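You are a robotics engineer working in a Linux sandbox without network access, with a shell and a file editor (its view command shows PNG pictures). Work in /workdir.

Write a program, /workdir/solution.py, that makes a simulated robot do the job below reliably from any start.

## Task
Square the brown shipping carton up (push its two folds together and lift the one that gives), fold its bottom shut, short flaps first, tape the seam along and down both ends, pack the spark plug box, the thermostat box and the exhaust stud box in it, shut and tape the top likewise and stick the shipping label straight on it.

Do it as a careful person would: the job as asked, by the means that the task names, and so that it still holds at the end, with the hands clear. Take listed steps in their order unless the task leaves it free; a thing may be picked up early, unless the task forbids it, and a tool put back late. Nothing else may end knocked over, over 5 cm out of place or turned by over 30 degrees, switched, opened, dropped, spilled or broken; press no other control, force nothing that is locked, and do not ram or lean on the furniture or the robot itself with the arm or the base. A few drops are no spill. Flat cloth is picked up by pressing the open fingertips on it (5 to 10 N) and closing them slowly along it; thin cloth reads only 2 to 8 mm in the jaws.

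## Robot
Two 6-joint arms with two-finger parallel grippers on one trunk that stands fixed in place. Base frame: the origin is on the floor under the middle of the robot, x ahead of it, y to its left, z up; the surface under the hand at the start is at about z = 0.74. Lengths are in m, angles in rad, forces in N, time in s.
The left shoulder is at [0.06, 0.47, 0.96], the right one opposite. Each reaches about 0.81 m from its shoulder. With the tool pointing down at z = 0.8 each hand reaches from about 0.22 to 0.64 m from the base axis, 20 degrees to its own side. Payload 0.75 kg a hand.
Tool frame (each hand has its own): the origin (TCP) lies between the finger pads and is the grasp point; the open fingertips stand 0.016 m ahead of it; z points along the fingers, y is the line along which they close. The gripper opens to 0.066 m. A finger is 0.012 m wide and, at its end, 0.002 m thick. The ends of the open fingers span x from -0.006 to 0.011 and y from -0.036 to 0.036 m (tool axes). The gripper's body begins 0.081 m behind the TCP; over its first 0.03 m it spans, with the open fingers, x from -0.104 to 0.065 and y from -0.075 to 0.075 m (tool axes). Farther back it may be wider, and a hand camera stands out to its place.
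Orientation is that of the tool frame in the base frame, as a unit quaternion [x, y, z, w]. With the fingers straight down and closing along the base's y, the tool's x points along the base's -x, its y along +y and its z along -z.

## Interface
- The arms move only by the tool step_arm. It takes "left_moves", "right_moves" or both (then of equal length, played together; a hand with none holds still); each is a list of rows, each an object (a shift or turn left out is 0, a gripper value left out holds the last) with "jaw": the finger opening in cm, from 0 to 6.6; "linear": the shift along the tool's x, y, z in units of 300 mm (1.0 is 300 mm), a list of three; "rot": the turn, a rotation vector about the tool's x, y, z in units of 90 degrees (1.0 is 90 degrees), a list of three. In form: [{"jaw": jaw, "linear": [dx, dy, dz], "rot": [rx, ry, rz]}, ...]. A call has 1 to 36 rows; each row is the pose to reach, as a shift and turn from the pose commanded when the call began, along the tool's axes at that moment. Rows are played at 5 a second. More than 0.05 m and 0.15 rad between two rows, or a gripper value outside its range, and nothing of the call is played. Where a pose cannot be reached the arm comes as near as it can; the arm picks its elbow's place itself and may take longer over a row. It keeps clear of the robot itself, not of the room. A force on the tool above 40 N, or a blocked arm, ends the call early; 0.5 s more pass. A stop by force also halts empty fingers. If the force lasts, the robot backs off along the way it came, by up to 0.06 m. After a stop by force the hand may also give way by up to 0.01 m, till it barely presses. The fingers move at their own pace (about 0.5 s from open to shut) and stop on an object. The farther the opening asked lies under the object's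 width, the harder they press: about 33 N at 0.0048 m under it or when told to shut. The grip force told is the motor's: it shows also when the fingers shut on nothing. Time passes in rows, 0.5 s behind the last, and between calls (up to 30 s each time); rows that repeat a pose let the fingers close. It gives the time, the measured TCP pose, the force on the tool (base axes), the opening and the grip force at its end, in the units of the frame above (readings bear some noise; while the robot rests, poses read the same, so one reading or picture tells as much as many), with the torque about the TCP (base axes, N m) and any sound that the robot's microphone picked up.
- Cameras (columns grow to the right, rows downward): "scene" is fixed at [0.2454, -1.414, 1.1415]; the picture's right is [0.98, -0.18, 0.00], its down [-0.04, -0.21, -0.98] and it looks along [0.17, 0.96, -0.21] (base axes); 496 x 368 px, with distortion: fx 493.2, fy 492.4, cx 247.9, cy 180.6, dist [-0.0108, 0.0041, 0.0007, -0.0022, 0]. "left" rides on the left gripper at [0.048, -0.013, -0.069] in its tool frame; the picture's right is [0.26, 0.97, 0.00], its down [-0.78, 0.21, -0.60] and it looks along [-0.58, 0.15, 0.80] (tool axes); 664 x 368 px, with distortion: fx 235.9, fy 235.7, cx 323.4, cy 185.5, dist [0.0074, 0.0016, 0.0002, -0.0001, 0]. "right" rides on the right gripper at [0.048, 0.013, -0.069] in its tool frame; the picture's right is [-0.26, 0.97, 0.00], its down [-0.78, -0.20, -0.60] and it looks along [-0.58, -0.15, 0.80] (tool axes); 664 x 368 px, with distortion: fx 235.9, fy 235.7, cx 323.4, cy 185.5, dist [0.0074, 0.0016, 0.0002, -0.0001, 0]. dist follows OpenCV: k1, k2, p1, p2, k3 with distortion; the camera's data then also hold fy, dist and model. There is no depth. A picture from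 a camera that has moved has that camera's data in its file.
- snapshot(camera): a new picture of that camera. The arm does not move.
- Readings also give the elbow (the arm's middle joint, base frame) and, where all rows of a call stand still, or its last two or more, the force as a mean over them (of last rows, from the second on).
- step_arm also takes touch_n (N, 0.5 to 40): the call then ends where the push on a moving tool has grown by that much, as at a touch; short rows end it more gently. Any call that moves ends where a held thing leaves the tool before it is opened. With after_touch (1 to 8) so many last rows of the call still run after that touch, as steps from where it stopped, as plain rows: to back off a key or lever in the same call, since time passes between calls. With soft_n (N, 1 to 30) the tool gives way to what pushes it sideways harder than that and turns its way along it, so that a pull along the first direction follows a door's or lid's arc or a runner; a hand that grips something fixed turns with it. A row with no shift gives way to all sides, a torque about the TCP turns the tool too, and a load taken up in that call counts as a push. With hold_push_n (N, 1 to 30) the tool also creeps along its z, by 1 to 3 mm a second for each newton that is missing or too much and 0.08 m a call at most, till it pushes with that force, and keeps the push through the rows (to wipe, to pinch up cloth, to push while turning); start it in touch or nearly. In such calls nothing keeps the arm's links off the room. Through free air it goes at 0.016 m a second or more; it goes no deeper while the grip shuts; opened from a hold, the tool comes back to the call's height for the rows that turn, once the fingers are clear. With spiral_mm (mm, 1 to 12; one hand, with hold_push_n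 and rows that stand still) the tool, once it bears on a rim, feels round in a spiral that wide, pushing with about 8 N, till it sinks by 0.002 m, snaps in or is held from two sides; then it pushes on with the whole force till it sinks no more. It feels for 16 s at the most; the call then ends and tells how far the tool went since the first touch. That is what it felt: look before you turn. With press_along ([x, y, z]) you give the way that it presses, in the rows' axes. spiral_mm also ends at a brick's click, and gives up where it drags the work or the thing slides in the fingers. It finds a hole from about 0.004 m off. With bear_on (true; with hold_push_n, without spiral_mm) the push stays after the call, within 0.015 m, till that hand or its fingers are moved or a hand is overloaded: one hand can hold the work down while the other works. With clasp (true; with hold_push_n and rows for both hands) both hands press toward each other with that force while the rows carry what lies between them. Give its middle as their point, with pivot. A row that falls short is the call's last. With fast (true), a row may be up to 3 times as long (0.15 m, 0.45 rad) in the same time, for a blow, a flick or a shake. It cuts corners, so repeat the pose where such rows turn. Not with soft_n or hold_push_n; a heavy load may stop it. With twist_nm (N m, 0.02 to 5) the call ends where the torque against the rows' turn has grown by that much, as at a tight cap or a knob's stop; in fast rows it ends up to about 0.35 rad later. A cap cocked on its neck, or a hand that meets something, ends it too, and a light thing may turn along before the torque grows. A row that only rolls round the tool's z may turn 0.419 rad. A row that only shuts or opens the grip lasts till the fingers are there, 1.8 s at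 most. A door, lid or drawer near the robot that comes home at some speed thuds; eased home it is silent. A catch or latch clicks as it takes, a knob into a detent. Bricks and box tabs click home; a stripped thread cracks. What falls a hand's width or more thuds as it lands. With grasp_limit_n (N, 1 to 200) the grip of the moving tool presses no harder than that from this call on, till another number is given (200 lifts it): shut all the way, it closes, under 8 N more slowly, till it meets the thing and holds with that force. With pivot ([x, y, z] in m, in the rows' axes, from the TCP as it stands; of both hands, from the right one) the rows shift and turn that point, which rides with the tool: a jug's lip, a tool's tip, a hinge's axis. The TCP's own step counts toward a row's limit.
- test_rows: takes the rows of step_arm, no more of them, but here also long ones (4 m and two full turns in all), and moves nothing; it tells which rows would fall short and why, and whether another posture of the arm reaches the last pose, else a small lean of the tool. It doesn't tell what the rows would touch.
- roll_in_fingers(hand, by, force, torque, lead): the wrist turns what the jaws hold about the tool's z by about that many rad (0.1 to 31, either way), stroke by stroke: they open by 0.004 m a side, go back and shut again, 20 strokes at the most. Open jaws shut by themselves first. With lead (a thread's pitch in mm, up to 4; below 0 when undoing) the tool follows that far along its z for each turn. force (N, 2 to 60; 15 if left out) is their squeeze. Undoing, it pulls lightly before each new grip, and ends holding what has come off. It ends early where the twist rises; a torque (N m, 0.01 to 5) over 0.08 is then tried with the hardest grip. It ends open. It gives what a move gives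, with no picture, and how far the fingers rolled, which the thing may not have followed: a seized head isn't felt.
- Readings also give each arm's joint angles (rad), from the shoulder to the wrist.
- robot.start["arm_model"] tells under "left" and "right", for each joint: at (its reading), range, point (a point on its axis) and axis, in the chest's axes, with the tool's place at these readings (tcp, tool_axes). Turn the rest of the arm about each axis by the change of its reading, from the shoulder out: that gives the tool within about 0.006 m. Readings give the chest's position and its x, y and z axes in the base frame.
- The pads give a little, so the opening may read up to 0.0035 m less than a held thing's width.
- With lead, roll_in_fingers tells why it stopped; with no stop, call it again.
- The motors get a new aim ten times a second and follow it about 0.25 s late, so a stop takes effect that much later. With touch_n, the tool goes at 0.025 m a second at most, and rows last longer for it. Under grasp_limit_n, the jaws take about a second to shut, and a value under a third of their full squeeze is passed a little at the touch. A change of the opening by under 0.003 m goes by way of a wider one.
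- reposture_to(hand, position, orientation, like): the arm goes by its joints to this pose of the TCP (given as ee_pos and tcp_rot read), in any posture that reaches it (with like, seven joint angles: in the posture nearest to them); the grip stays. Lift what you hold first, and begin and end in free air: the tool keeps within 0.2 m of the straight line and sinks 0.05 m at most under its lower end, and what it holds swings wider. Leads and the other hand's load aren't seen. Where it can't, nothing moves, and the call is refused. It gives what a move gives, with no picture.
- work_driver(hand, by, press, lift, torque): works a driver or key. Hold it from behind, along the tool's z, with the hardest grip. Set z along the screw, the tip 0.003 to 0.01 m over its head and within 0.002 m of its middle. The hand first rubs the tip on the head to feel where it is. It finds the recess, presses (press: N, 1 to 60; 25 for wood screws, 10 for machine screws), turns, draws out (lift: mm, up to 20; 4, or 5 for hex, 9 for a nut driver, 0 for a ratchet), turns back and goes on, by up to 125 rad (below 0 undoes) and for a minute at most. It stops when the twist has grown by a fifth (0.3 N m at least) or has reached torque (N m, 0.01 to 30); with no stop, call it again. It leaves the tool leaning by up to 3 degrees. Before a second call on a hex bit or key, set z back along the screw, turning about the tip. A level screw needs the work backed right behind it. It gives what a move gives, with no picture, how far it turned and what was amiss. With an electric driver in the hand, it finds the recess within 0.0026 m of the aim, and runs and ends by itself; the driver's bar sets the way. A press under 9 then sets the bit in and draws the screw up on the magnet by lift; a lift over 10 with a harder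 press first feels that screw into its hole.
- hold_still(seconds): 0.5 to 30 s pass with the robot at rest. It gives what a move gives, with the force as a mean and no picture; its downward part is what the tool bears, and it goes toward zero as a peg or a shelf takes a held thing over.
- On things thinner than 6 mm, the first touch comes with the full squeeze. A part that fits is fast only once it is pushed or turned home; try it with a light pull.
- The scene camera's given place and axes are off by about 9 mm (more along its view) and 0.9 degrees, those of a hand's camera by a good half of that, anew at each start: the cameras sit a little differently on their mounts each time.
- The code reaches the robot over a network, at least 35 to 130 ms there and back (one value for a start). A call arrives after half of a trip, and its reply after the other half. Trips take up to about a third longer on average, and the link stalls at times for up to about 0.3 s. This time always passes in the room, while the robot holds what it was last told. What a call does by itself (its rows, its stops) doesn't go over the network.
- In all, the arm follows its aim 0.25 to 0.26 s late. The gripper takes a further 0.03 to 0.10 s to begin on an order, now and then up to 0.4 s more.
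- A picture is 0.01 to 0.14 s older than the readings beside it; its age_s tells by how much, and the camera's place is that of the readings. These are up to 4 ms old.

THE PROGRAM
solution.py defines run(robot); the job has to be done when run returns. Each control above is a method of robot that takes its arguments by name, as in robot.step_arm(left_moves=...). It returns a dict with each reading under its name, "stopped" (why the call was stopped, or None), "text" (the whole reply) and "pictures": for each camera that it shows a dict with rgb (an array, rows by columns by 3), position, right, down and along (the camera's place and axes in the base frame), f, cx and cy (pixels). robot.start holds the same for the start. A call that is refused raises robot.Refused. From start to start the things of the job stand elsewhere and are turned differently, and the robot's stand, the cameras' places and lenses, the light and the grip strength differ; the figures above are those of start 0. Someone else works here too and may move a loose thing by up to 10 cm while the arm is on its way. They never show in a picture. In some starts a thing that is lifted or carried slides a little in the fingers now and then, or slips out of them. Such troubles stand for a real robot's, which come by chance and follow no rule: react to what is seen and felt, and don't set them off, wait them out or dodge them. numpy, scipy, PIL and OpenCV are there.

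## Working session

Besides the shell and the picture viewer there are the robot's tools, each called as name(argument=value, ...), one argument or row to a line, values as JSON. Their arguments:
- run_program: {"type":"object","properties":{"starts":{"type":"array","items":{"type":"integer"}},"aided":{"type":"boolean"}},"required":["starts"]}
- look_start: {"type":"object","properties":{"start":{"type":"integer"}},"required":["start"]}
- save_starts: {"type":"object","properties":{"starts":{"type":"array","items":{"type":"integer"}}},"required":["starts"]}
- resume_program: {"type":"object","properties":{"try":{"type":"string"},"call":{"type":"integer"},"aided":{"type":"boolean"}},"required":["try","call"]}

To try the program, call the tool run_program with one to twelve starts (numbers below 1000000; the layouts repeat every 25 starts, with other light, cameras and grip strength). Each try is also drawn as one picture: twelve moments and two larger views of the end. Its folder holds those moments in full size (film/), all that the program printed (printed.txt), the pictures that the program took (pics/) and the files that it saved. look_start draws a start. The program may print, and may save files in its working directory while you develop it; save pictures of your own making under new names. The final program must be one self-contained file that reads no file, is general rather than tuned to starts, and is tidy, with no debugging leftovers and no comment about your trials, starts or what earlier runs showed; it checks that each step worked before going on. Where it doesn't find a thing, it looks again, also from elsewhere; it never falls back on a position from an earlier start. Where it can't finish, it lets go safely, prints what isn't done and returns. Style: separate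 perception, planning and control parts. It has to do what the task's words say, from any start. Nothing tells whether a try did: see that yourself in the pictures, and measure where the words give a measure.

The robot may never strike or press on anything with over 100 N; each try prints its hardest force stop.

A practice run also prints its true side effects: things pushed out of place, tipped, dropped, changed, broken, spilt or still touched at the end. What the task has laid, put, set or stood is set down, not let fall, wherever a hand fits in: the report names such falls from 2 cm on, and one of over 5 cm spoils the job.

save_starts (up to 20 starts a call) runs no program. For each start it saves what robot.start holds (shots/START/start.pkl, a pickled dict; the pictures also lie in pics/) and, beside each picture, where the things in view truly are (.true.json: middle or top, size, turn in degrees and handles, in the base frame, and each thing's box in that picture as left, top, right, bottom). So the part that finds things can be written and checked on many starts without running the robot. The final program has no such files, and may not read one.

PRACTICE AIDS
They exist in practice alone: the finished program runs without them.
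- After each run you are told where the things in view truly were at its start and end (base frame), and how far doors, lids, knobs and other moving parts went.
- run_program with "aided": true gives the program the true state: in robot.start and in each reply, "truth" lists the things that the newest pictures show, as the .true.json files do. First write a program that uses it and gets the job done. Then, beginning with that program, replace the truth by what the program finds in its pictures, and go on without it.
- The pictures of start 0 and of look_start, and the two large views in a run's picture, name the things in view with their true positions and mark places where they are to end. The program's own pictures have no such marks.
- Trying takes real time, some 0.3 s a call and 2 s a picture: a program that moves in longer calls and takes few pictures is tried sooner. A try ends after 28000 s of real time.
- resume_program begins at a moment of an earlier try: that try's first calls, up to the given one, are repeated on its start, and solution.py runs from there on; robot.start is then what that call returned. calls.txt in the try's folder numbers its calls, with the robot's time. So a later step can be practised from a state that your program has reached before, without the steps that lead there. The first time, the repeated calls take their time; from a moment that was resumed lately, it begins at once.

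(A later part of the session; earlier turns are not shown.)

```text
truly, at the start (base frame, m): brown shipping carton middle [0.506, -0.045, 0.742], turned -85.0 degrees; spark plug box middle [0.314, 0.117, 0.76], turned 139.0 degrees; brown shipping carton inside top [0.462, -0.049, 0.818], turned -85.0 degrees; thermostat box middle [0.348, 0.35, 0.76], turned -165.0 degrees; exhaust stud box middle [0.467, 0.134, 0.755], turned -38.0 degrees; shipping label middle [0.591, 0.222, 0.815], turned -93.0 degrees; brown shipping carton front bottom flap middle [0.417, -0.053, 0.742], turned to 0.0 degrees (shut 90.0, open 0.0); brown shipping carton left bottom flap middle [0.418, -0.017, 0.748], turned to 0.0 degrees (shut 90.0, open 0.0); brown shipping carton back bottom flap middle [0.43, -0.202, 0.751], turned to 0.0 degrees (shut 90.0, open 0.0); brown shipping carton right bottom flap middle [0.436, -0.237, 0.744], turned to -0.0 degrees (shut 90.0, open 0.0); brown shipping carton left wall middle [0.503, -0.01, 0.748], turned to 2.0 degrees (shut 90.0, open 0.0); brown shipping carton back wall middle [0.518, -0.195, 0.751], turned to 178.0 degrees (shut 90.0, open 0.0); label feeder middle [0.624, 0.22, 0.777], turned -93.0 degrees; brown shipping carton right wall middle [0.521, -0.23, 0.744], turned to 2.0 degrees (shut 90.0, open 0.0); brown shipping carton left top flap middle [0.588, -0.003, 0.748], turned to 0.0 degrees (shut 90.0, open 0.0); brown shipping carton front top flap middle [0.595, -0.038, 0.742], turned to 0.0 degrees (shut 90.0, open 0.0)
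truly, at the end (base frame, m): brown shipping carton middle [0.29, -0.016, 0.866], turned -74.0 degrees; spark plug box middle [0.31, 0.439, 0.76], turned -89.0 degrees; shipping label middle [0.591, 0.222, 0.815], turned -93.0 degrees; brown shipping carton front bottom flap middle [0.316, -0.009, 0.945], turned to 43.7 degrees (shut 90.0, open 0.0); brown shipping carton left bottom flap middle [0.344, 0.072, 0.914], turned to 88.5 degrees (shut 90.0, open 0.0); brown shipping carton right bottom flap middle [0.387, -0.069, 0.914], turned to 88.5 degrees (shut 90.0, open 0.0); brown shipping carton left wall middle [0.335, 0.109, 0.866], turned to 87.6 degrees (shut 90.0, open 0.0); brown shipping carton back bottom flap middle [0.415, 0.013, 0.945], turned to 43.0 degrees (shut 90.0, open 0.0); brown shipping carton right wall middle [0.396, -0.106, 0.866], turned to 87.6 degrees (shut 90.0, open 0.0); brown shipping carton left top flap middle [0.334, 0.11, 0.782], turned to -1.3 degrees (shut 90.0, open 0.0); brown shipping carton back wall middle [0.44, 0.02, 0.866], turned to 92.4 degrees (shut 90.0, open 0.0); brown shipping carton front top flap middle [0.29, -0.016, 0.778], turned to -0.2 degrees (shut 90.0, open 0.0); brown shipping carton right top flap middle [0.395, -0.106, 0.782], turned to 0.1 degrees (shut 90.0, open 0.0)
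truly, parts that move: brown shipping carton front bottom flap turns from 90 (shut) to 0 (open) degrees: 0 at the start, -1.6 to 87.4 on the way, 43.7 at the end; brown shipping carton left bottom flap turns from 90 (shut) to 0 (open) degrees: 0 at the start, 0 to 150.9 on the way, 88.5 at the end; brown shipping carton back bottom flap turns from 90 (shut) to 0 (open) degrees: 0 at the start, -13.6 to 85.7 on the way, 43 at the end; brown shipping carton right bottom flap turns from 90 (shut) to 0 (open) degrees: -0 at the start, -0 to 150.7 on the way, 88.5 at the end; brown shipping carton left wall turns from 90 (shut) to 0 (open) degrees: 2 at the start, 2 to 134.3 on the way, 87.6 at the end; brown shipping carton back wall turns from 90 (shut) to 0 (open) degrees: 178 at the start, 45.7 to 178 on the way, 92.4 at the end; brown shipping carton right wall turns from 90 (shut) to 0 (open) degrees: 2 at the start, 2 to 134.3 on the way, 87.6 at the end; brown shipping carton left top flap turns from 90 (shut) to 0 (open) degrees: 0 at the start, -2.1 to 0 on the way, -1.3 at the end
ok 4

start 18: the program ran to its end; ended at 304 s after 174 calls; force stops 0; side effects: none; picture: runs/046_start18/film.png
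truly, at the start (base frame, m): brown shipping carton middle [0.386, -0.096, 0.742], turned -81.0 degrees; spark plug box middle [0.308, 0.128, 0.76], turned -174.0 degrees; brown shipping carton inside top [0.341, -0.102, 0.818], turned -81.0 degrees; thermostat box middle [0.461, 0.28, 0.76], turned -110.0 degrees; exhaust stud box middle [0.446, 0.124, 0.755], turned 39.0 degrees; shipping label middle [0.611, 0.105, 0.815], turned -80.0 degrees; brown shipping carton left bottom flap middle [0.296, -0.074, 0.748], turned to 0.0 degrees (shut 90.0, open 0.0); brown shipping carton front bottom flap middle [0.298, -0.109, 0.742], turned to 0.0 degrees (shut 90.0, open 0.0); brown shipping carton left wall middle [0.38, -0.061, 0.748], turned to 2.0 degrees (shut 90.0, open 0.0); brown shipping carton back bottom flap middle [0.32, -0.257, 0.751], turned to 0.0 degrees (shut 90.0, open 0.0); brown shipping carton left top flap middle [0.464, -0.048, 0.748], turned to 0.0 degrees (shut 90.0, open 0.0); brown shipping carton front top flap middle [0.473, -0.082, 0.742], turned to 0.0 degrees (shut 90.0, open 0.0); brown shipping carton back wall middle [0.408, -0.244, 0.751], turned to 178.0 degrees (shut 90.0, open 0.0); brown shipping carton right bottom flap middle [0.329, -0.291, 0.744], turned to -0.0 degrees (shut 90.0, open 0.0); brown shipping carton right wall middle [0.413, -0.279, 0.744], turned to 2.0 degrees (shut 90.0, open 0.0); brown shipping carton back top flap middle [0.496, -0.231, 0.751], turned to 0.0 degrees (shut 90.0, open 0.0)
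truly, at the end (base frame, m): brown shipping carton middle [0.295, 0.001, 0.866], turned -73.0 degrees; spark plug box middle [0.312, 0.437, 0.76], turned 89.0 degrees; thermostat box middle [0.461, 0.28, 0.76], turned -110.0 degrees; shipping label middle [0.611, 0.105, 0.815], turned -80.0 degrees; brown shipping carton front bottom flap middle [0.321, 0.009, 0.944], turned to 45.3 degrees (shut 90.0, open 0.0); brown shipping carton left bottom flap middle [0.347, 0.09, 0.914], turned to 88.6 degrees (shut 90.0, open 0.0); brown shipping carton right bottom flap middle [0.392, -0.05, 0.914], turned to 88.6 degrees (shut 90.0, open 0.0); brown shipping carton left wall middle [0.338, 0.127, 0.866], turned to 87.4 degrees (shut 90.0, open 0.0); brown shipping carton back bottom flap middle [0.419, 0.031, 0.945], turned to 43.8 degrees (shut 90.0, open 0.0); brown shipping carton right wall middle [0.402, -0.087, 0.866], turned to 87.4 degrees (shut 90.0, open 0.0); brown shipping carton left top flap middle [0.338, 0.128, 0.782], turned to -0.7 degrees (shut 90.0, open 0.0); brown shipping carton back wall middle [0.444, 0.039, 0.866], turned to 92.6 degrees (shut 90.0, open 0.0); brown shipping carton front top flap middle [0.295, 0.001, 0.778], turned to -0.1 degrees (shut 90.0, open 0.0); brown shipping carton right top flap middle [0.401, -0.087, 0.782], turned to 0.2 degrees (shut 90.0, open 0.0)
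truly, parts that move: brown shipping carton left bottom flap turns from 90 (shut) to 0 (open) degrees: 0 at the start, 0 to 150.6 on the way, 88.6 at the end; brown shipping carton front bottom flap turns from 90 (shut) to 0 (open) degrees: 0 at the start, -1.6 to 89.1 on the way, 45.3 at the end; brown shipping carton left wall turns from 90 (shut) to 0 (open) degrees: 2 at the start, 2 to 131.4 on the way, 87.4 at the end; brown shipping carton back bottom flap turns from 90 (shut) to 0 (open) degrees: 0 at the start, -11.7 to 86.3 on the way, 43.8 at the end; brown shipping carton left top flap turns from 90 (shut) to 0 (open) degrees: 0 at the start, -2.1 to 0 on the way, -0.7 at the end; brown shipping carton front top flap turns from 90 (shut) to 0 (open) degrees: 0 at the start, -0.2 to 1.4 on the way, -0.1 at the end; brown shipping carton back wall turns from 90 (shut) to 0 (open) degrees: 178 at the start, 48.6 to 178 on the way, 92.6 at the end; brown shipping carton right bottom flap turns from 90 (shut) to 0 (open) degrees: -0 at the start, -0 to 151.3 on the way, 88.6 at the end
ok 4

start 19: the program ran to its end; ended at 228 s after 137 calls; force stops 4, the hardest at 47 N; side effects: none; picture: runs/046_start19/film.png
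truly, at the start (base frame, m): brown shipping carton middle [0.379, -0.134, 0.742], turned -104.0 degrees; spark plug box middle [0.556, -0.027, 0.76], turned 11.0 degrees; brown shipping carton inside top [0.335, -0.123, 0.818], turned -104.0 degrees; thermostat box middle [0.326, 0.219, 0.76], turned -18.0 degrees; exhaust stud box middle [0.3, 0.05, 0.755], turned -148.0 degrees; shipping label middle [0.546, 0.151, 0.815], turned -79.0 degrees; brown shipping carton left bottom flap middle [0.305, -0.079, 0.748], turned to 0.0 degrees (shut 90.0, open 0.0); brown shipping carton front bottom flap middle [0.292, -0.112, 0.742], turned to 0.0 degrees (shut 90.0, open 0.0); brown shipping carton left wall middle [0.387, -0.1, 0.748], turned to 2.0 degrees (shut 90.0, open 0.0); brown shipping carton back bottom flap middle [0.256, -0.258, 0.751], turned to 0.0 degrees (shut 90.0, open 0.0); brown shipping carton back wall middle [0.342, -0.279, 0.751], turned to 178.0 degrees (shut 90.0, open 0.0); brown shipping carton right bottom flap middle [0.251, -0.293, 0.744], turned to -0.0 degrees (shut 90.0, open 0.0); brown shipping carton left top flap middle [0.47, -0.121, 0.748], turned to 0.0 degrees (shut 90.0, open 0.0); brown shipping carton front top flap middle [0.465, -0.156, 0.742], turned to 0.0 degrees (shut 90.0, open 0.0); brown shipping carton right wall middle [0.333, -0.314, 0.744], turned to 2.0 degrees (shut 90.0, open 0.0); brown shipping carton back top flap middle [0.428, -0.301, 0.751], turned to 0.0 degrees (shut 90.0, open 0.0)
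truly, at the end (base frame, m): brown shipping carton middle [0.379, -0.121, 0.742], turned -100.0 degrees; spark plug box middle [0.474, 0.361, 0.76], turned -3.0 degrees; brown shipping carton inside top [0.335, -0.114, 0.818], turned -100.0 degrees; thermostat box middle [0.251, 0.38, 0.76], turned 90.0 degrees; exhaust stud box middle [0.366, 0.379, 0.755], turned -90.0 degrees; brown shipping carton right wall middle [0.348, -0.304, 0.744], turned to 2.0 degrees (shut 90.0, open 0.0); brown shipping carton left wall middle [0.385, -0.087, 0.748], turned to 2.0 degrees (shut 90.0, open 0.0); brown shipping carton right top flap middle [0.432, -0.318, 0.744], turned to 0.1 degrees (shut 90.0, open 0.0); brown shipping carton back wall middle [0.354, -0.269, 0.751], turned to 178.0 degrees (shut 90.0, open 0.0); brown shipping carton right bottom flap middle [0.264, -0.29, 0.744], turned to 0.1 degrees (shut 90.0, open 0.0); brown shipping carton left top flap middle [0.468, -0.101, 0.748], turned to 0.0 degrees (shut 90.0, open 0.0); brown shipping carton back top flap middle [0.441, -0.284, 0.751], turned to 0.0 degrees (shut 90.0, open 0.0); brown shipping carton left bottom flap middle [0.301, -0.073, 0.748], turned to 0.0 degrees (shut 90.0, open 0.0); brown shipping carton back bottom flap middle [0.266, -0.254, 0.751], turned to 0.0 degrees (shut 90.0, open 0.0); red tape gun middle [0.404, -0.536, 0.769], turned 10.0 degrees; brown shipping carton front top flap middle [0.466, -0.136, 0.742], turned to 0.1 degrees (shut 90.0, open 0.0)
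truly, parts that move: brown shipping carton left bottom flap turns from 90 (shut) to 0 (open) degrees: 0 at the start, 0 to 0 on the way, 0 at the end; brown shipping carton front bottom flap turns from 90 (shut) to 0 (open) degrees: 0 at the start, 0 to 0.1 on the way, 0.1 at the end; brown shipping carton left wall turns from 90 (shut) to 0 (open) degrees: 2 at the start, 2 to 2 on the way, 2 at the end; brown shipping carton back bottom flap turns from 90 (shut) to 0 (open) degrees: 0 at the start, 0 to 0 on the way, 0 at the end; brown shipping carton back wall turns from 90 (shut) to 0 (open) degrees: 178 at the start, 178 to 178 on the way, 178 at the end; brown shipping carton right bottom flap turns from 90 (shut) to 0 (open) degrees: -0 at the start, -0 to 0.1 on the way, 0.1 at the end; brown shipping carton left top flap turns from 90 (shut) to 0 (open) degrees: 0 at the start, 0 to 0 on the way, 0 at the end; brown shipping carton front top flap turns from 90 (shut) to 0 (open) degrees: 0 at the start, 0 to 0.1 on the way, 0.1 at the end
1 Blocked('stopped in row 4 (right hand): the force on the tool passed its limit at 44 N (th

start 20: the program ran to its end; ended at 373 s after 210 calls; force stops 0; side effects: none; picture: runs/046_start20/film.png
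truly, at the start (base frame, m): brown shipping carton middle [0.39, -0.125, 0.742], turned -90.0 degrees; spark plug box middle [0.383, 0.033, 0.76], turned -97.0 degrees; brown shipping carton inside top [0.345, -0.125, 0.818], turned -90.0 degrees; thermostat box middle [0.308, 0.229, 0.76], turned 28.0 degrees; exhaust stud box middle [0.393, 0.16, 0.755], turned -167.0 degrees; shipping label middle [0.533, 0.13, 0.815], turned -90.0 degrees; brown shipping carton left wall middle [0.39, -0.09, 0.748], turned to 2.0 degrees (shut 90.0, open 0.0); brown shipping carton back wall middle [0.39, -0.275, 0.751], turned to 178.0 degrees (shut 90.0, open 0.0); brown shipping carton front bottom flap middle [0.301, -0.125, 0.742], turned to 0.0 degrees (shut 90.0, open 0.0); brown shipping carton left bottom flap middle [0.305, -0.09, 0.748], turned to 0.0 degrees (shut 90.0, open 0.0); brown shipping carton front top flap middle [0.479, -0.125, 0.742], turned to 0.0 degrees (shut 90.0, open 0.0); brown shipping carton back bottom flap middle [0.301, -0.275, 0.751], turned to 0.0 degrees (shut 90.0, open 0.0); brown shipping carton left top flap middle [0.475, -0.09, 0.748], turned to 0.0 degrees (shut 90.0, open 0.0); brown shipping carton back top flap middle [0.479, -0.275, 0.751], turned to 0.0 degrees (shut 90.0, open 0.0); label feeder middle [0.566, 0.13, 0.777], turned -90.0 degrees; leaflet middle [0.759, -0.25, 0.873], turned -90.0 degrees
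truly, at the end (base frame, m): brown shipping carton middle [0.287, -0.013, 0.866], turned -77.0 degrees; spark plug box middle [0.612, 0.393, 0.76], turned 90.0 degrees; brown shipping carton inside top [0.362, 0.004, 0.911], turned -77.0 degrees; thermostat box middle [0.355, 0.378, 0.76], turned 0.0 degrees; exhaust stud box middle [0.493, 0.393, 0.755], turned 90.0 degrees; shipping label middle [0.533, 0.13, 0.815], turned -90.0 degrees; brown shipping carton left bottom flap middle [0.346, 0.076, 0.916], turned to 86.5 degrees (shut 90.0, open 0.0); brown shipping carton front bottom flap middle [0.314, -0.007, 0.944], turned to 45.4 degrees (shut 90.0, open 0.0); brown shipping carton right bottom flap middle [0.378, -0.068, 0.916], turned to 86.5 degrees (shut 90.0, open 0.0); brown shipping carton left wall middle [0.337, 0.113, 0.866], turned to 89.9 degrees (shut 90.0, open 0.0); brown shipping carton back bottom flap middle [0.412, 0.015, 0.945], turned to 42.8 degrees (shut 90.0, open 0.0); brown shipping carton right wall middle [0.387, -0.105, 0.866], turned to 89.9 degrees (shut 90.0, open 0.0); brown shipping carton back wall middle [0.437, 0.021, 0.866], turned to 90.1 degrees (shut 90.0, open 0.0); brown shipping carton left top flap middle [0.337, 0.114, 0.782], turned to -1.2 degrees (shut 90.0, open 0.0); brown shipping carton front top flap middle [0.287, -0.013, 0.778], turned to -0.1 degrees (shut 90.0, open 0.0); brown shipping carton right top flap middle [0.387, -0.105, 0.782], turned to 0.1 degrees (shut 90.0, open 0.0)
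truly, parts that move: brown shipping carton left wall turns from 90 (shut) to 0 (open) degrees: 2 at the start, 2 to 134.2 on the way, 89.9 at the end; brown shipping carton back wall turns from 90 (shut) to 0 (open) degrees: 178 at the start, 45.8 to 178 on the way, 90.1 at the end; brown shipping carton front bottom flap turns from 90 (shut) to 0 (open) degrees: 0 at the start, -1.5 to 90.3 on the way, 45.4 at the end; brown shipping carton left bottom flap turns from 90 (shut) to 0 (open) degrees: 0 at the start, 0 to 150.2 on the way, 86.5 at the end; brown shipping carton front top flap turns from 90 (shut) to 0 (open) degrees: 0 at the start, -1.8 to 1.3 on the way, -0.1 at the end; brown shipping carton back bottom flap turns from 90 (shut) to 0 (open) degrees: 0 at the start, -12.1 to 84.7 on the way, 42.8 at the end; brown shipping carton left top flap turns from 90 (shut) to 0 (open) degrees: 0 at the start, -2 to 0 on the way, -1.2 at the end; brown shipping carton back top flap turns from 90 (shut) to 0 (open) degrees: 0 at the start, -0.1 to 3.2 on the way, 1.4 at the end
ok 4

start 21: the program ran to its end; ended at 349 s after 185 calls; force stops 0; side effects: none; picture: runs/046_start21/film.png
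truly, at the start (base frame, m): brown shipping carton middle [0.399, -0.236, 0.742], turned -69.0 degrees; spark plug box middle [0.333, -0.013, 0.76], turned -57.0 degrees; brown shipping carton inside top [0.357, -0.252, 0.818], turned -69.0 degrees; thermostat box middle [0.399, 0.113, 0.76], turned 29.0 degrees; exhaust stud box middle [0.365, 0.214, 0.755], turned 84.0 degrees; shipping label middle [0.524, 0.064, 0.815], turned -115.0 degrees; label feeder middle [0.554, 0.05, 0.777], turned -115.0 degrees; brown shipping carton left wall middle [0.386, -0.203, 0.748], turned to 2.0 degrees (shut 90.0, open 0.0); brown shipping carton left bottom flap middle [0.307, -0.234, 0.748], turned to 0.0 degrees (shut 90.0, open 0.0); brown shipping carton front bottom flap middle [0.316, -0.268, 0.742], turned to 0.0 degrees (shut 90.0, open 0.0); brown shipping carton back wall middle [0.453, -0.375, 0.751], turned to 178.0 degrees (shut 90.0, open 0.0); brown shipping carton back bottom flap middle [0.371, -0.408, 0.751], turned to 0.0 degrees (shut 90.0, open 0.0); brown shipping carton left top flap middle [0.465, -0.172, 0.748], turned to 0.0 degrees (shut 90.0, open 0.0); brown shipping carton front top flap middle [0.482, -0.203, 0.742], turned to 0.0 degrees (shut 90.0, open 0.0); brown shipping carton right bottom flap middle [0.387, -0.439, 0.744], turned to -0.0 degrees (shut 90.0, open 0.0); brown shipping carton back top flap middle [0.536, -0.343, 0.751], turned to 0.0 degrees (shut 90.0, open 0.0)
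truly, at the end (base frame, m): brown shipping carton middle [0.29, 0.004, 0.866], turned -82.0 degrees; spark plug box middle [0.608, 0.32, 0.76], turned 180.0 degrees; thermostat box middle [0.489, 0.335, 0.76], turned -1.0 degrees; shipping label middle [0.524, 0.064, 0.815], turned -115.0 degrees; brown shipping carton front bottom flap middle [0.317, 0.008, 0.944], turned to 44.7 degrees (shut 90.0, open 0.0); brown shipping carton left bottom flap middle [0.355, 0.087, 0.915], turned to 87.4 degrees (shut 90.0, open 0.0); brown shipping carton right bottom flap middle [0.378, -0.059, 0.915], turned to 87.2 degrees (shut 90.0, open 0.0); brown shipping carton left wall middle [0.35, 0.125, 0.866], turned to 89.0 degrees (shut 90.0, open 0.0); brown shipping carton right wall middle [0.383, -0.096, 0.866], turned to 89.0 degrees (shut 90.0, open 0.0); brown shipping carton back bottom flap middle [0.417, 0.02, 0.945], turned to 42.4 degrees (shut 90.0, open 0.0); brown shipping carton left top flap middle [0.35, 0.125, 0.782], turned to 0.0 degrees (shut 90.0, open 0.0); brown shipping carton back wall middle [0.443, 0.024, 0.866], turned to 91.0 degrees (shut 90.0, open 0.0); brown shipping carton right top flap middle [0.382, -0.096, 0.782], turned to 0.1 degrees (shut 90.0, open 0.0); brown shipping carton front top flap middle [0.29, 0.004, 0.778], turned to -0.5 degrees (shut 90.0, open 0.0); brown shipping carton back top flap middle [0.441, 0.024, 0.778], turned to 1.7 degrees (shut 90.0, open 0.0); label feeder middle [0.554, 0.05, 0.777], turned -115.0 degrees
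truly, parts that move: brown shipping carton left wall turns from 90 (shut) to 0 (open) degrees: 2 at the start, 2 to 133.7 on the way, 89 at the end; brown shipping carton left bottom flap turns from 90 (shut) to 0 (open) degrees: 0 at the start, 0 to 151.1 on the way, 87.4 at the end; brown shipping carton front bottom flap turns from 90 (shut) to 0 (open) degrees: 0 at the start, -1.7 to 89.4 on the way, 44.7 at the end; brown shipping carton back wall turns from 90 (shut) to 0 (open) degrees: 178 at the start, 46.3 to 178 on the way, 91 at the end; brown shipping carton back bottom flap turns from 90 (shut) to 0 (open) degrees: 0 at the start, -13.6 to 84.1 on the way, 42.4 at the end; brown shipping carton left top flap turns from 90 (shut) to 0 (open) degrees: 0 at the start, 0 to 0 on the way, 0 at the end; brown shipping carton front top flap turns from 90 (shut) to 0 (open) degrees: 0 at the start, -1.2 to 1.2 on the way, -0.5 at the end; brown shipping carton right bottom flap turns from 90 (shut) to 0 (open) degrees: -0 at the start, -0 to 151.3 on the way, 87.2 at the end
ok 4

start 22: the program ran to its end; ended at 353 s after 190 calls; force stops 0; side effects: none; picture: runs/046_start22/film.png
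truly, at the start (base frame, m): spark plug box middle [0.333, -0.003, 0.76], turned -92.0 degrees; brown shipping carton inside top [0.474, -0.19, 0.818], turned -99.0 degrees; thermostat box middle [0.426, 0.045, 0.76], turned 0.0 degrees; exhaust stud box middle [0.333, -0.174, 0.755], turned 59.0 degrees; shipping label middle [0.604, 0.126, 0.815], turned -110.0 degrees; brown shipping carton back bottom flap middle [0.407, -0.331, 0.751], turned to 0.0 degrees (shut 90.0, open 0.0); brown shipping carton front bottom flap middle [0.431, -0.183, 0.742], turned to 0.0 degrees (shut 90.0, open 0.0); brown shipping carton back wall middle [0.495, -0.345, 0.751], turned to 178.0 degrees (shut 90.0, open 0.0); brown shipping carton left bottom flap middle [0.44, -0.149, 0.748], turned to 0.0 degrees (shut 90.0, open 0.0); brown shipping carton right bottom flap middle [0.406, -0.367, 0.744], turned to -0.0 degrees (shut 90.0, open 0.0); brown shipping carton left wall middle [0.524, -0.162, 0.748], turned to 2.0 degrees (shut 90.0, open 0.0); brown shipping carton right wall middle [0.489, -0.38, 0.744], turned to 2.0 degrees (shut 90.0, open 0.0); brown shipping carton back top flap middle [0.583, -0.359, 0.751], turned to 0.0 degrees (shut 90.0, open 0.0); brown shipping carton front top flap middle [0.606, -0.211, 0.742], turned to 0.0 degrees (shut 90.0, open 0.0); brown shipping carton left top flap middle [0.608, -0.176, 0.748], turned to 0.0 degrees (shut 90.0, open 0.0); label feeder middle [0.635, 0.114, 0.777], turned -110.0 degrees
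truly, at the end (base frame, m): brown shipping carton middle [0.309, -0.027, 0.866], turned -69.0 degrees; thermostat box middle [0.492, 0.333, 0.76], turned 0.0 degrees; exhaust stud box middle [0.613, 0.321, 0.755], turned 7.0 degrees; shipping label middle [0.604, 0.126, 0.815], turned -110.0 degrees; brown shipping carton front bottom flap middle [0.334, -0.017, 0.944], turned to 44.8 degrees (shut 90.0, open 0.0); brown shipping carton left bottom flap middle [0.355, 0.068, 0.915], turned to 87.2 degrees (shut 90.0, open 0.0); brown shipping carton left wall middle [0.342, 0.104, 0.866], turned to 89.1 degrees (shut 90.0, open 0.0); brown shipping carton right bottom flap middle [0.408, -0.069, 0.915], turned to 87.1 degrees (shut 90.0, open 0.0); brown shipping carton back bottom flap middle [0.429, 0.016, 0.945], turned to 43.0 degrees (shut 90.0, open 0.0); brown shipping carton right wall middle [0.421, -0.105, 0.866], turned to 89.1 degrees (shut 90.0, open 0.0); brown shipping carton left top flap middle [0.342, 0.104, 0.782], turned to 0.4 degrees (shut 90.0, open 0.0); brown shipping carton back wall middle [0.454, 0.026, 0.866], turned to 90.9 degrees (shut 90.0, open 0.0); brown shipping carton front top flap middle [0.309, -0.027, 0.778], turned to -0.2 degrees (shut 90.0, open 0.0); brown shipping carton right top flap middle [0.421, -0.105, 0.782], turned to -0.0 degrees (shut 90.0, open 0.0); brown shipping carton back top flap middle [0.453, 0.025, 0.778], turned to 1.7 degrees (shut 90.0, open 0.0)
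truly, parts that move: brown shipping carton back bottom flap turns from 90 (shut) to 0 (open) degrees: 0 at the start, -14.4 to 85.7 on the way, 43 at the end; brown shipping carton front bottom flap turns from 90 (shut) to 0 (open) degrees: 0 at the start, -1.5 to 89.7 on the way, 44.8 at the end; brown shipping carton back wall turns from 90 (shut) to 0 (open) degrees: 178 at the start, 45.5 to 178 on the way, 90.9 at the end; brown shipping carton left bottom flap turns from 90 (shut) to 0 (open) degrees: 0 at the start, 0 to 150.2 on the way, 87.2 at the end; brown shipping carton right bottom flap turns from 90 (shut) to 0 (open) degrees: -0 at the start, -0 to 150.7 on the way, 87.1 at the end; brown shipping carton left wall turns from 90 (shut) to 0 (open) degrees: 2 at the start, 2 to 134.5 on the way, 89.1 at the end; brown shipping carton right wall turns from 90 (shut) to 0 (open) degrees: 2 at the start, 2 to 134.5 on the way, 89.1 at the end; brown shipping carton back top flap turns from 90 (shut) to 0 (open) degrees: 0 at the start, 0 to 2.9 on the way, 1.7 at the end
ok 4

start 23: the program ran to its end; ended at 249 s after 136 calls; force stops 0; side effects: none; picture: runs/046_start23/film.png
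truly, at the start (base frame, m): spark plug box middle [0.361, 0.238, 0.76], turned 179.0 degrees; brown shipping carton inside top [0.317, -0.111, 0.818], turned -82.0 degrees; thermostat box middle [0.316, 0.382, 0.76], turned -68.0 degrees; exhaust stud box middle [0.467, 0.135, 0.755], turned 150.0 degrees; shipping label middle [0.468, 0.319, 0.815], turned -68.0 degrees; label feeder middle [0.499, 0.331, 0.777], turned -68.0 degrees; brown shipping carton left wall middle [0.356, -0.07, 0.748], turned to 2.0 degrees (shut 90.0, open 0.0); brown shipping carton left bottom flap middle [0.272, -0.082, 0.748], turned to 0.0 degrees (shut 90.0, open 0.0); brown shipping carton left top flap middle [0.44, -0.057, 0.748], turned to 0.0 degrees (shut 90.0, open 0.0); brown shipping carton front bottom flap middle [0.273, -0.117, 0.742], turned to 0.0 degrees (shut 90.0, open 0.0); brown shipping carton front top flap middle [0.449, -0.092, 0.742], turned to 0.0 degrees (shut 90.0, open 0.0); brown shipping carton back wall middle [0.382, -0.253, 0.751], turned to 178.0 degrees (shut 90.0, open 0.0); brown shipping carton back bottom flap middle [0.294, -0.265, 0.751], turned to 0.0 degrees (shut 90.0, open 0.0); brown shipping carton back top flap middle [0.47, -0.24, 0.751], turned to 0.0 degrees (shut 90.0, open 0.0); brown shipping carton right wall middle [0.387, -0.288, 0.744], turned to 2.0 degrees (shut 90.0, open 0.0); brown shipping carton right bottom flap middle [0.303, -0.3, 0.744], turned to -0.0 degrees (shut 90.0, open 0.0)
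truly, at the end (base frame, m): brown shipping carton middle [0.291, -0.015, 0.866], turned -77.0 degrees; thermostat box middle [0.316, 0.382, 0.76], turned -68.0 degrees; exhaust stud box middle [0.248, 0.483, 0.755], turned 89.0 degrees; shipping label middle [0.468, 0.319, 0.815], turned -68.0 degrees; brown shipping carton left bottom flap middle [0.349, 0.074, 0.915], turned to 86.9 degrees (shut 90.0, open 0.0); brown shipping carton front bottom flap middle [0.317, -0.008, 0.944], turned to 44.2 degrees (shut 90.0, open 0.0); brown shipping carton right bottom flap middle [0.383, -0.069, 0.915], turned to 86.9 degrees (shut 90.0, open 0.0); brown shipping carton left wall middle [0.34, 0.111, 0.866], turned to 89.4 degrees (shut 90.0, open 0.0); brown shipping carton back bottom flap middle [0.415, 0.014, 0.944], turned to 44.4 degrees (shut 90.0, open 0.0); brown shipping carton right wall middle [0.392, -0.106, 0.866], turned to 89.4 degrees (shut 90.0, open 0.0); brown shipping carton left top flap middle [0.34, 0.111, 0.782], turned to 0.0 degrees (shut 90.0, open 0.0); brown shipping carton back wall middle [0.441, 0.02, 0.866], turned to 90.6 degrees (shut 90.0, open 0.0); brown shipping carton front top flap middle [0.291, -0.015, 0.778], turned to -0.3 degrees (shut 90.0, open 0.0); brown shipping carton right top flap middle [0.392, -0.106, 0.782], turned to -0.0 degrees (shut 90.0, open 0.0); brown shipping carton back top flap middle [0.44, 0.019, 0.778], turned to 1.7 degrees (shut 90.0, open 0.0); label feeder middle [0.499, 0.331, 0.777], turned -68.0 degrees
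truly, parts that move: brown shipping carton left wall turns from 90 (shut) to 0 (open) degrees: 2 at the start, 2 to 130.9 on the way, 89.4 at the end; brown shipping carton left bottom flap turns from 90 (shut) to 0 (open) degrees: 0 at the start, 0 to 150.8 on the way, 86.9 at the end; brown shipping carton left top flap turns from 90 (shut) to 0 (open) degrees: 0 at the start, 0 to 0 on the way, 0 at the end; brown shipping carton front bottom flap turns from 90 (shut) to 0 (open) degrees: 0 at the start, -1.6 to 89.1 on the way, 44.2 at the end; brown shipping carton front top flap turns from 90 (shut) to 0 (open) degrees: 0 at the start, -0.6 to 1.3 on the way, -0.3 at the end; brown shipping carton back wall turns from 90 (shut) to 0 (open) degrees: 178 at the start, 49.2 to 178 on the way, 90.6 at the end; brown shipping carton back bottom flap turns from 90 (shut) to 0 (open) degrees: 0 at the start, -13.6 to 88.9 on the way, 44.4 at the end; brown shipping carton back top flap turns from 90 (shut) to 0 (open) degrees: 0 at the start, 0 to 2.2 on the way, 1.7 at the end
ok 4
```

```bash
cd /workdir; ls; wc -l src/* dev/*.py; ls runs | tail -20
```

```text
__pycache__
dev
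mk.sh
mont.py
pics
runs
shots
show.py
solution.py
src
start0
tab.py
v
worlds
zoom.py
zs.sh
   145 src/a_head.py
   114 src/a_shape.py
    86 src/b_kin.py
   207 src/c_view.py
   151 src/d_calib.py
   281 src/e_things.py
    23 src/f_world.py
    54 src/h_plan.py
   117 src/i_route.py
    66 src/j_grasp.py
   307 src/k_moves.py
   205 src/l_layout.py
   272 src/m_ctrl.py
   144 src/n_look.py
   366 src/p_job.py
    21 dev/an.py
    71 dev/base0.py
    11 dev/c1.py
    10 dev/c2.py
     5 dev/c3.py
    21 dev/c4.py
    36 dev/c5.py
    21 dev/c6.py
    12 dev/c7.py
    29 dev/c8.py
    29 dev/cal1.py
    18 dev/cal2.py
    29 dev/col.py
    23 dev/dry.py
    14 dev/dry0.py
    41 dev/dry1.py
     0 dev/dry_patch.py
    20 dev/e1.py
    18 dev/e2.py
    17 dev/e3.py
     7 dev/ed.py
     1 dev/exp.py
    35 dev/fing.py
    50 dev/fit0.py
     9 dev/gs.py
    88 dev/harness.py
    61 dev/harness_old.py
    26 dev/hv.py
    22 dev/ident.py
    13 dev/ident2.py
    34 dev/kin.py
    11 dev/kp.py
    28 dev/kp2.py
     8 dev/lg.py
    72 dev/lib.py
    96 dev/old1.py
   255 dev/old2.py
   185 dev/old3.py
    23 dev/t1.py
    11 dev/t10.py
     8 dev/t11.py
    16 dev/t12.py
    12 dev/t13.py
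    17 dev/t2.py
    11 dev/t3.py
    14 dev/t4.py
    18 dev/t5.py
     9 dev/t6.py
    12 dev/t7.py
    27 dev/t8.py
    18 dev/t9.py
    21 dev/truth.py
     6 dev/w1.py
    17 dev/w2.py
    17 dev/w3.py
  4242 total
043_start4
043_start5
043_start6
043_start7
043_start8
043_start9
044_start10
045_start22
046_start12
046_start13
046_start14
046_start15
046_start16
046_start17
046_start18
046_start19
046_start20
046_start21
046_start22
046_start23
```

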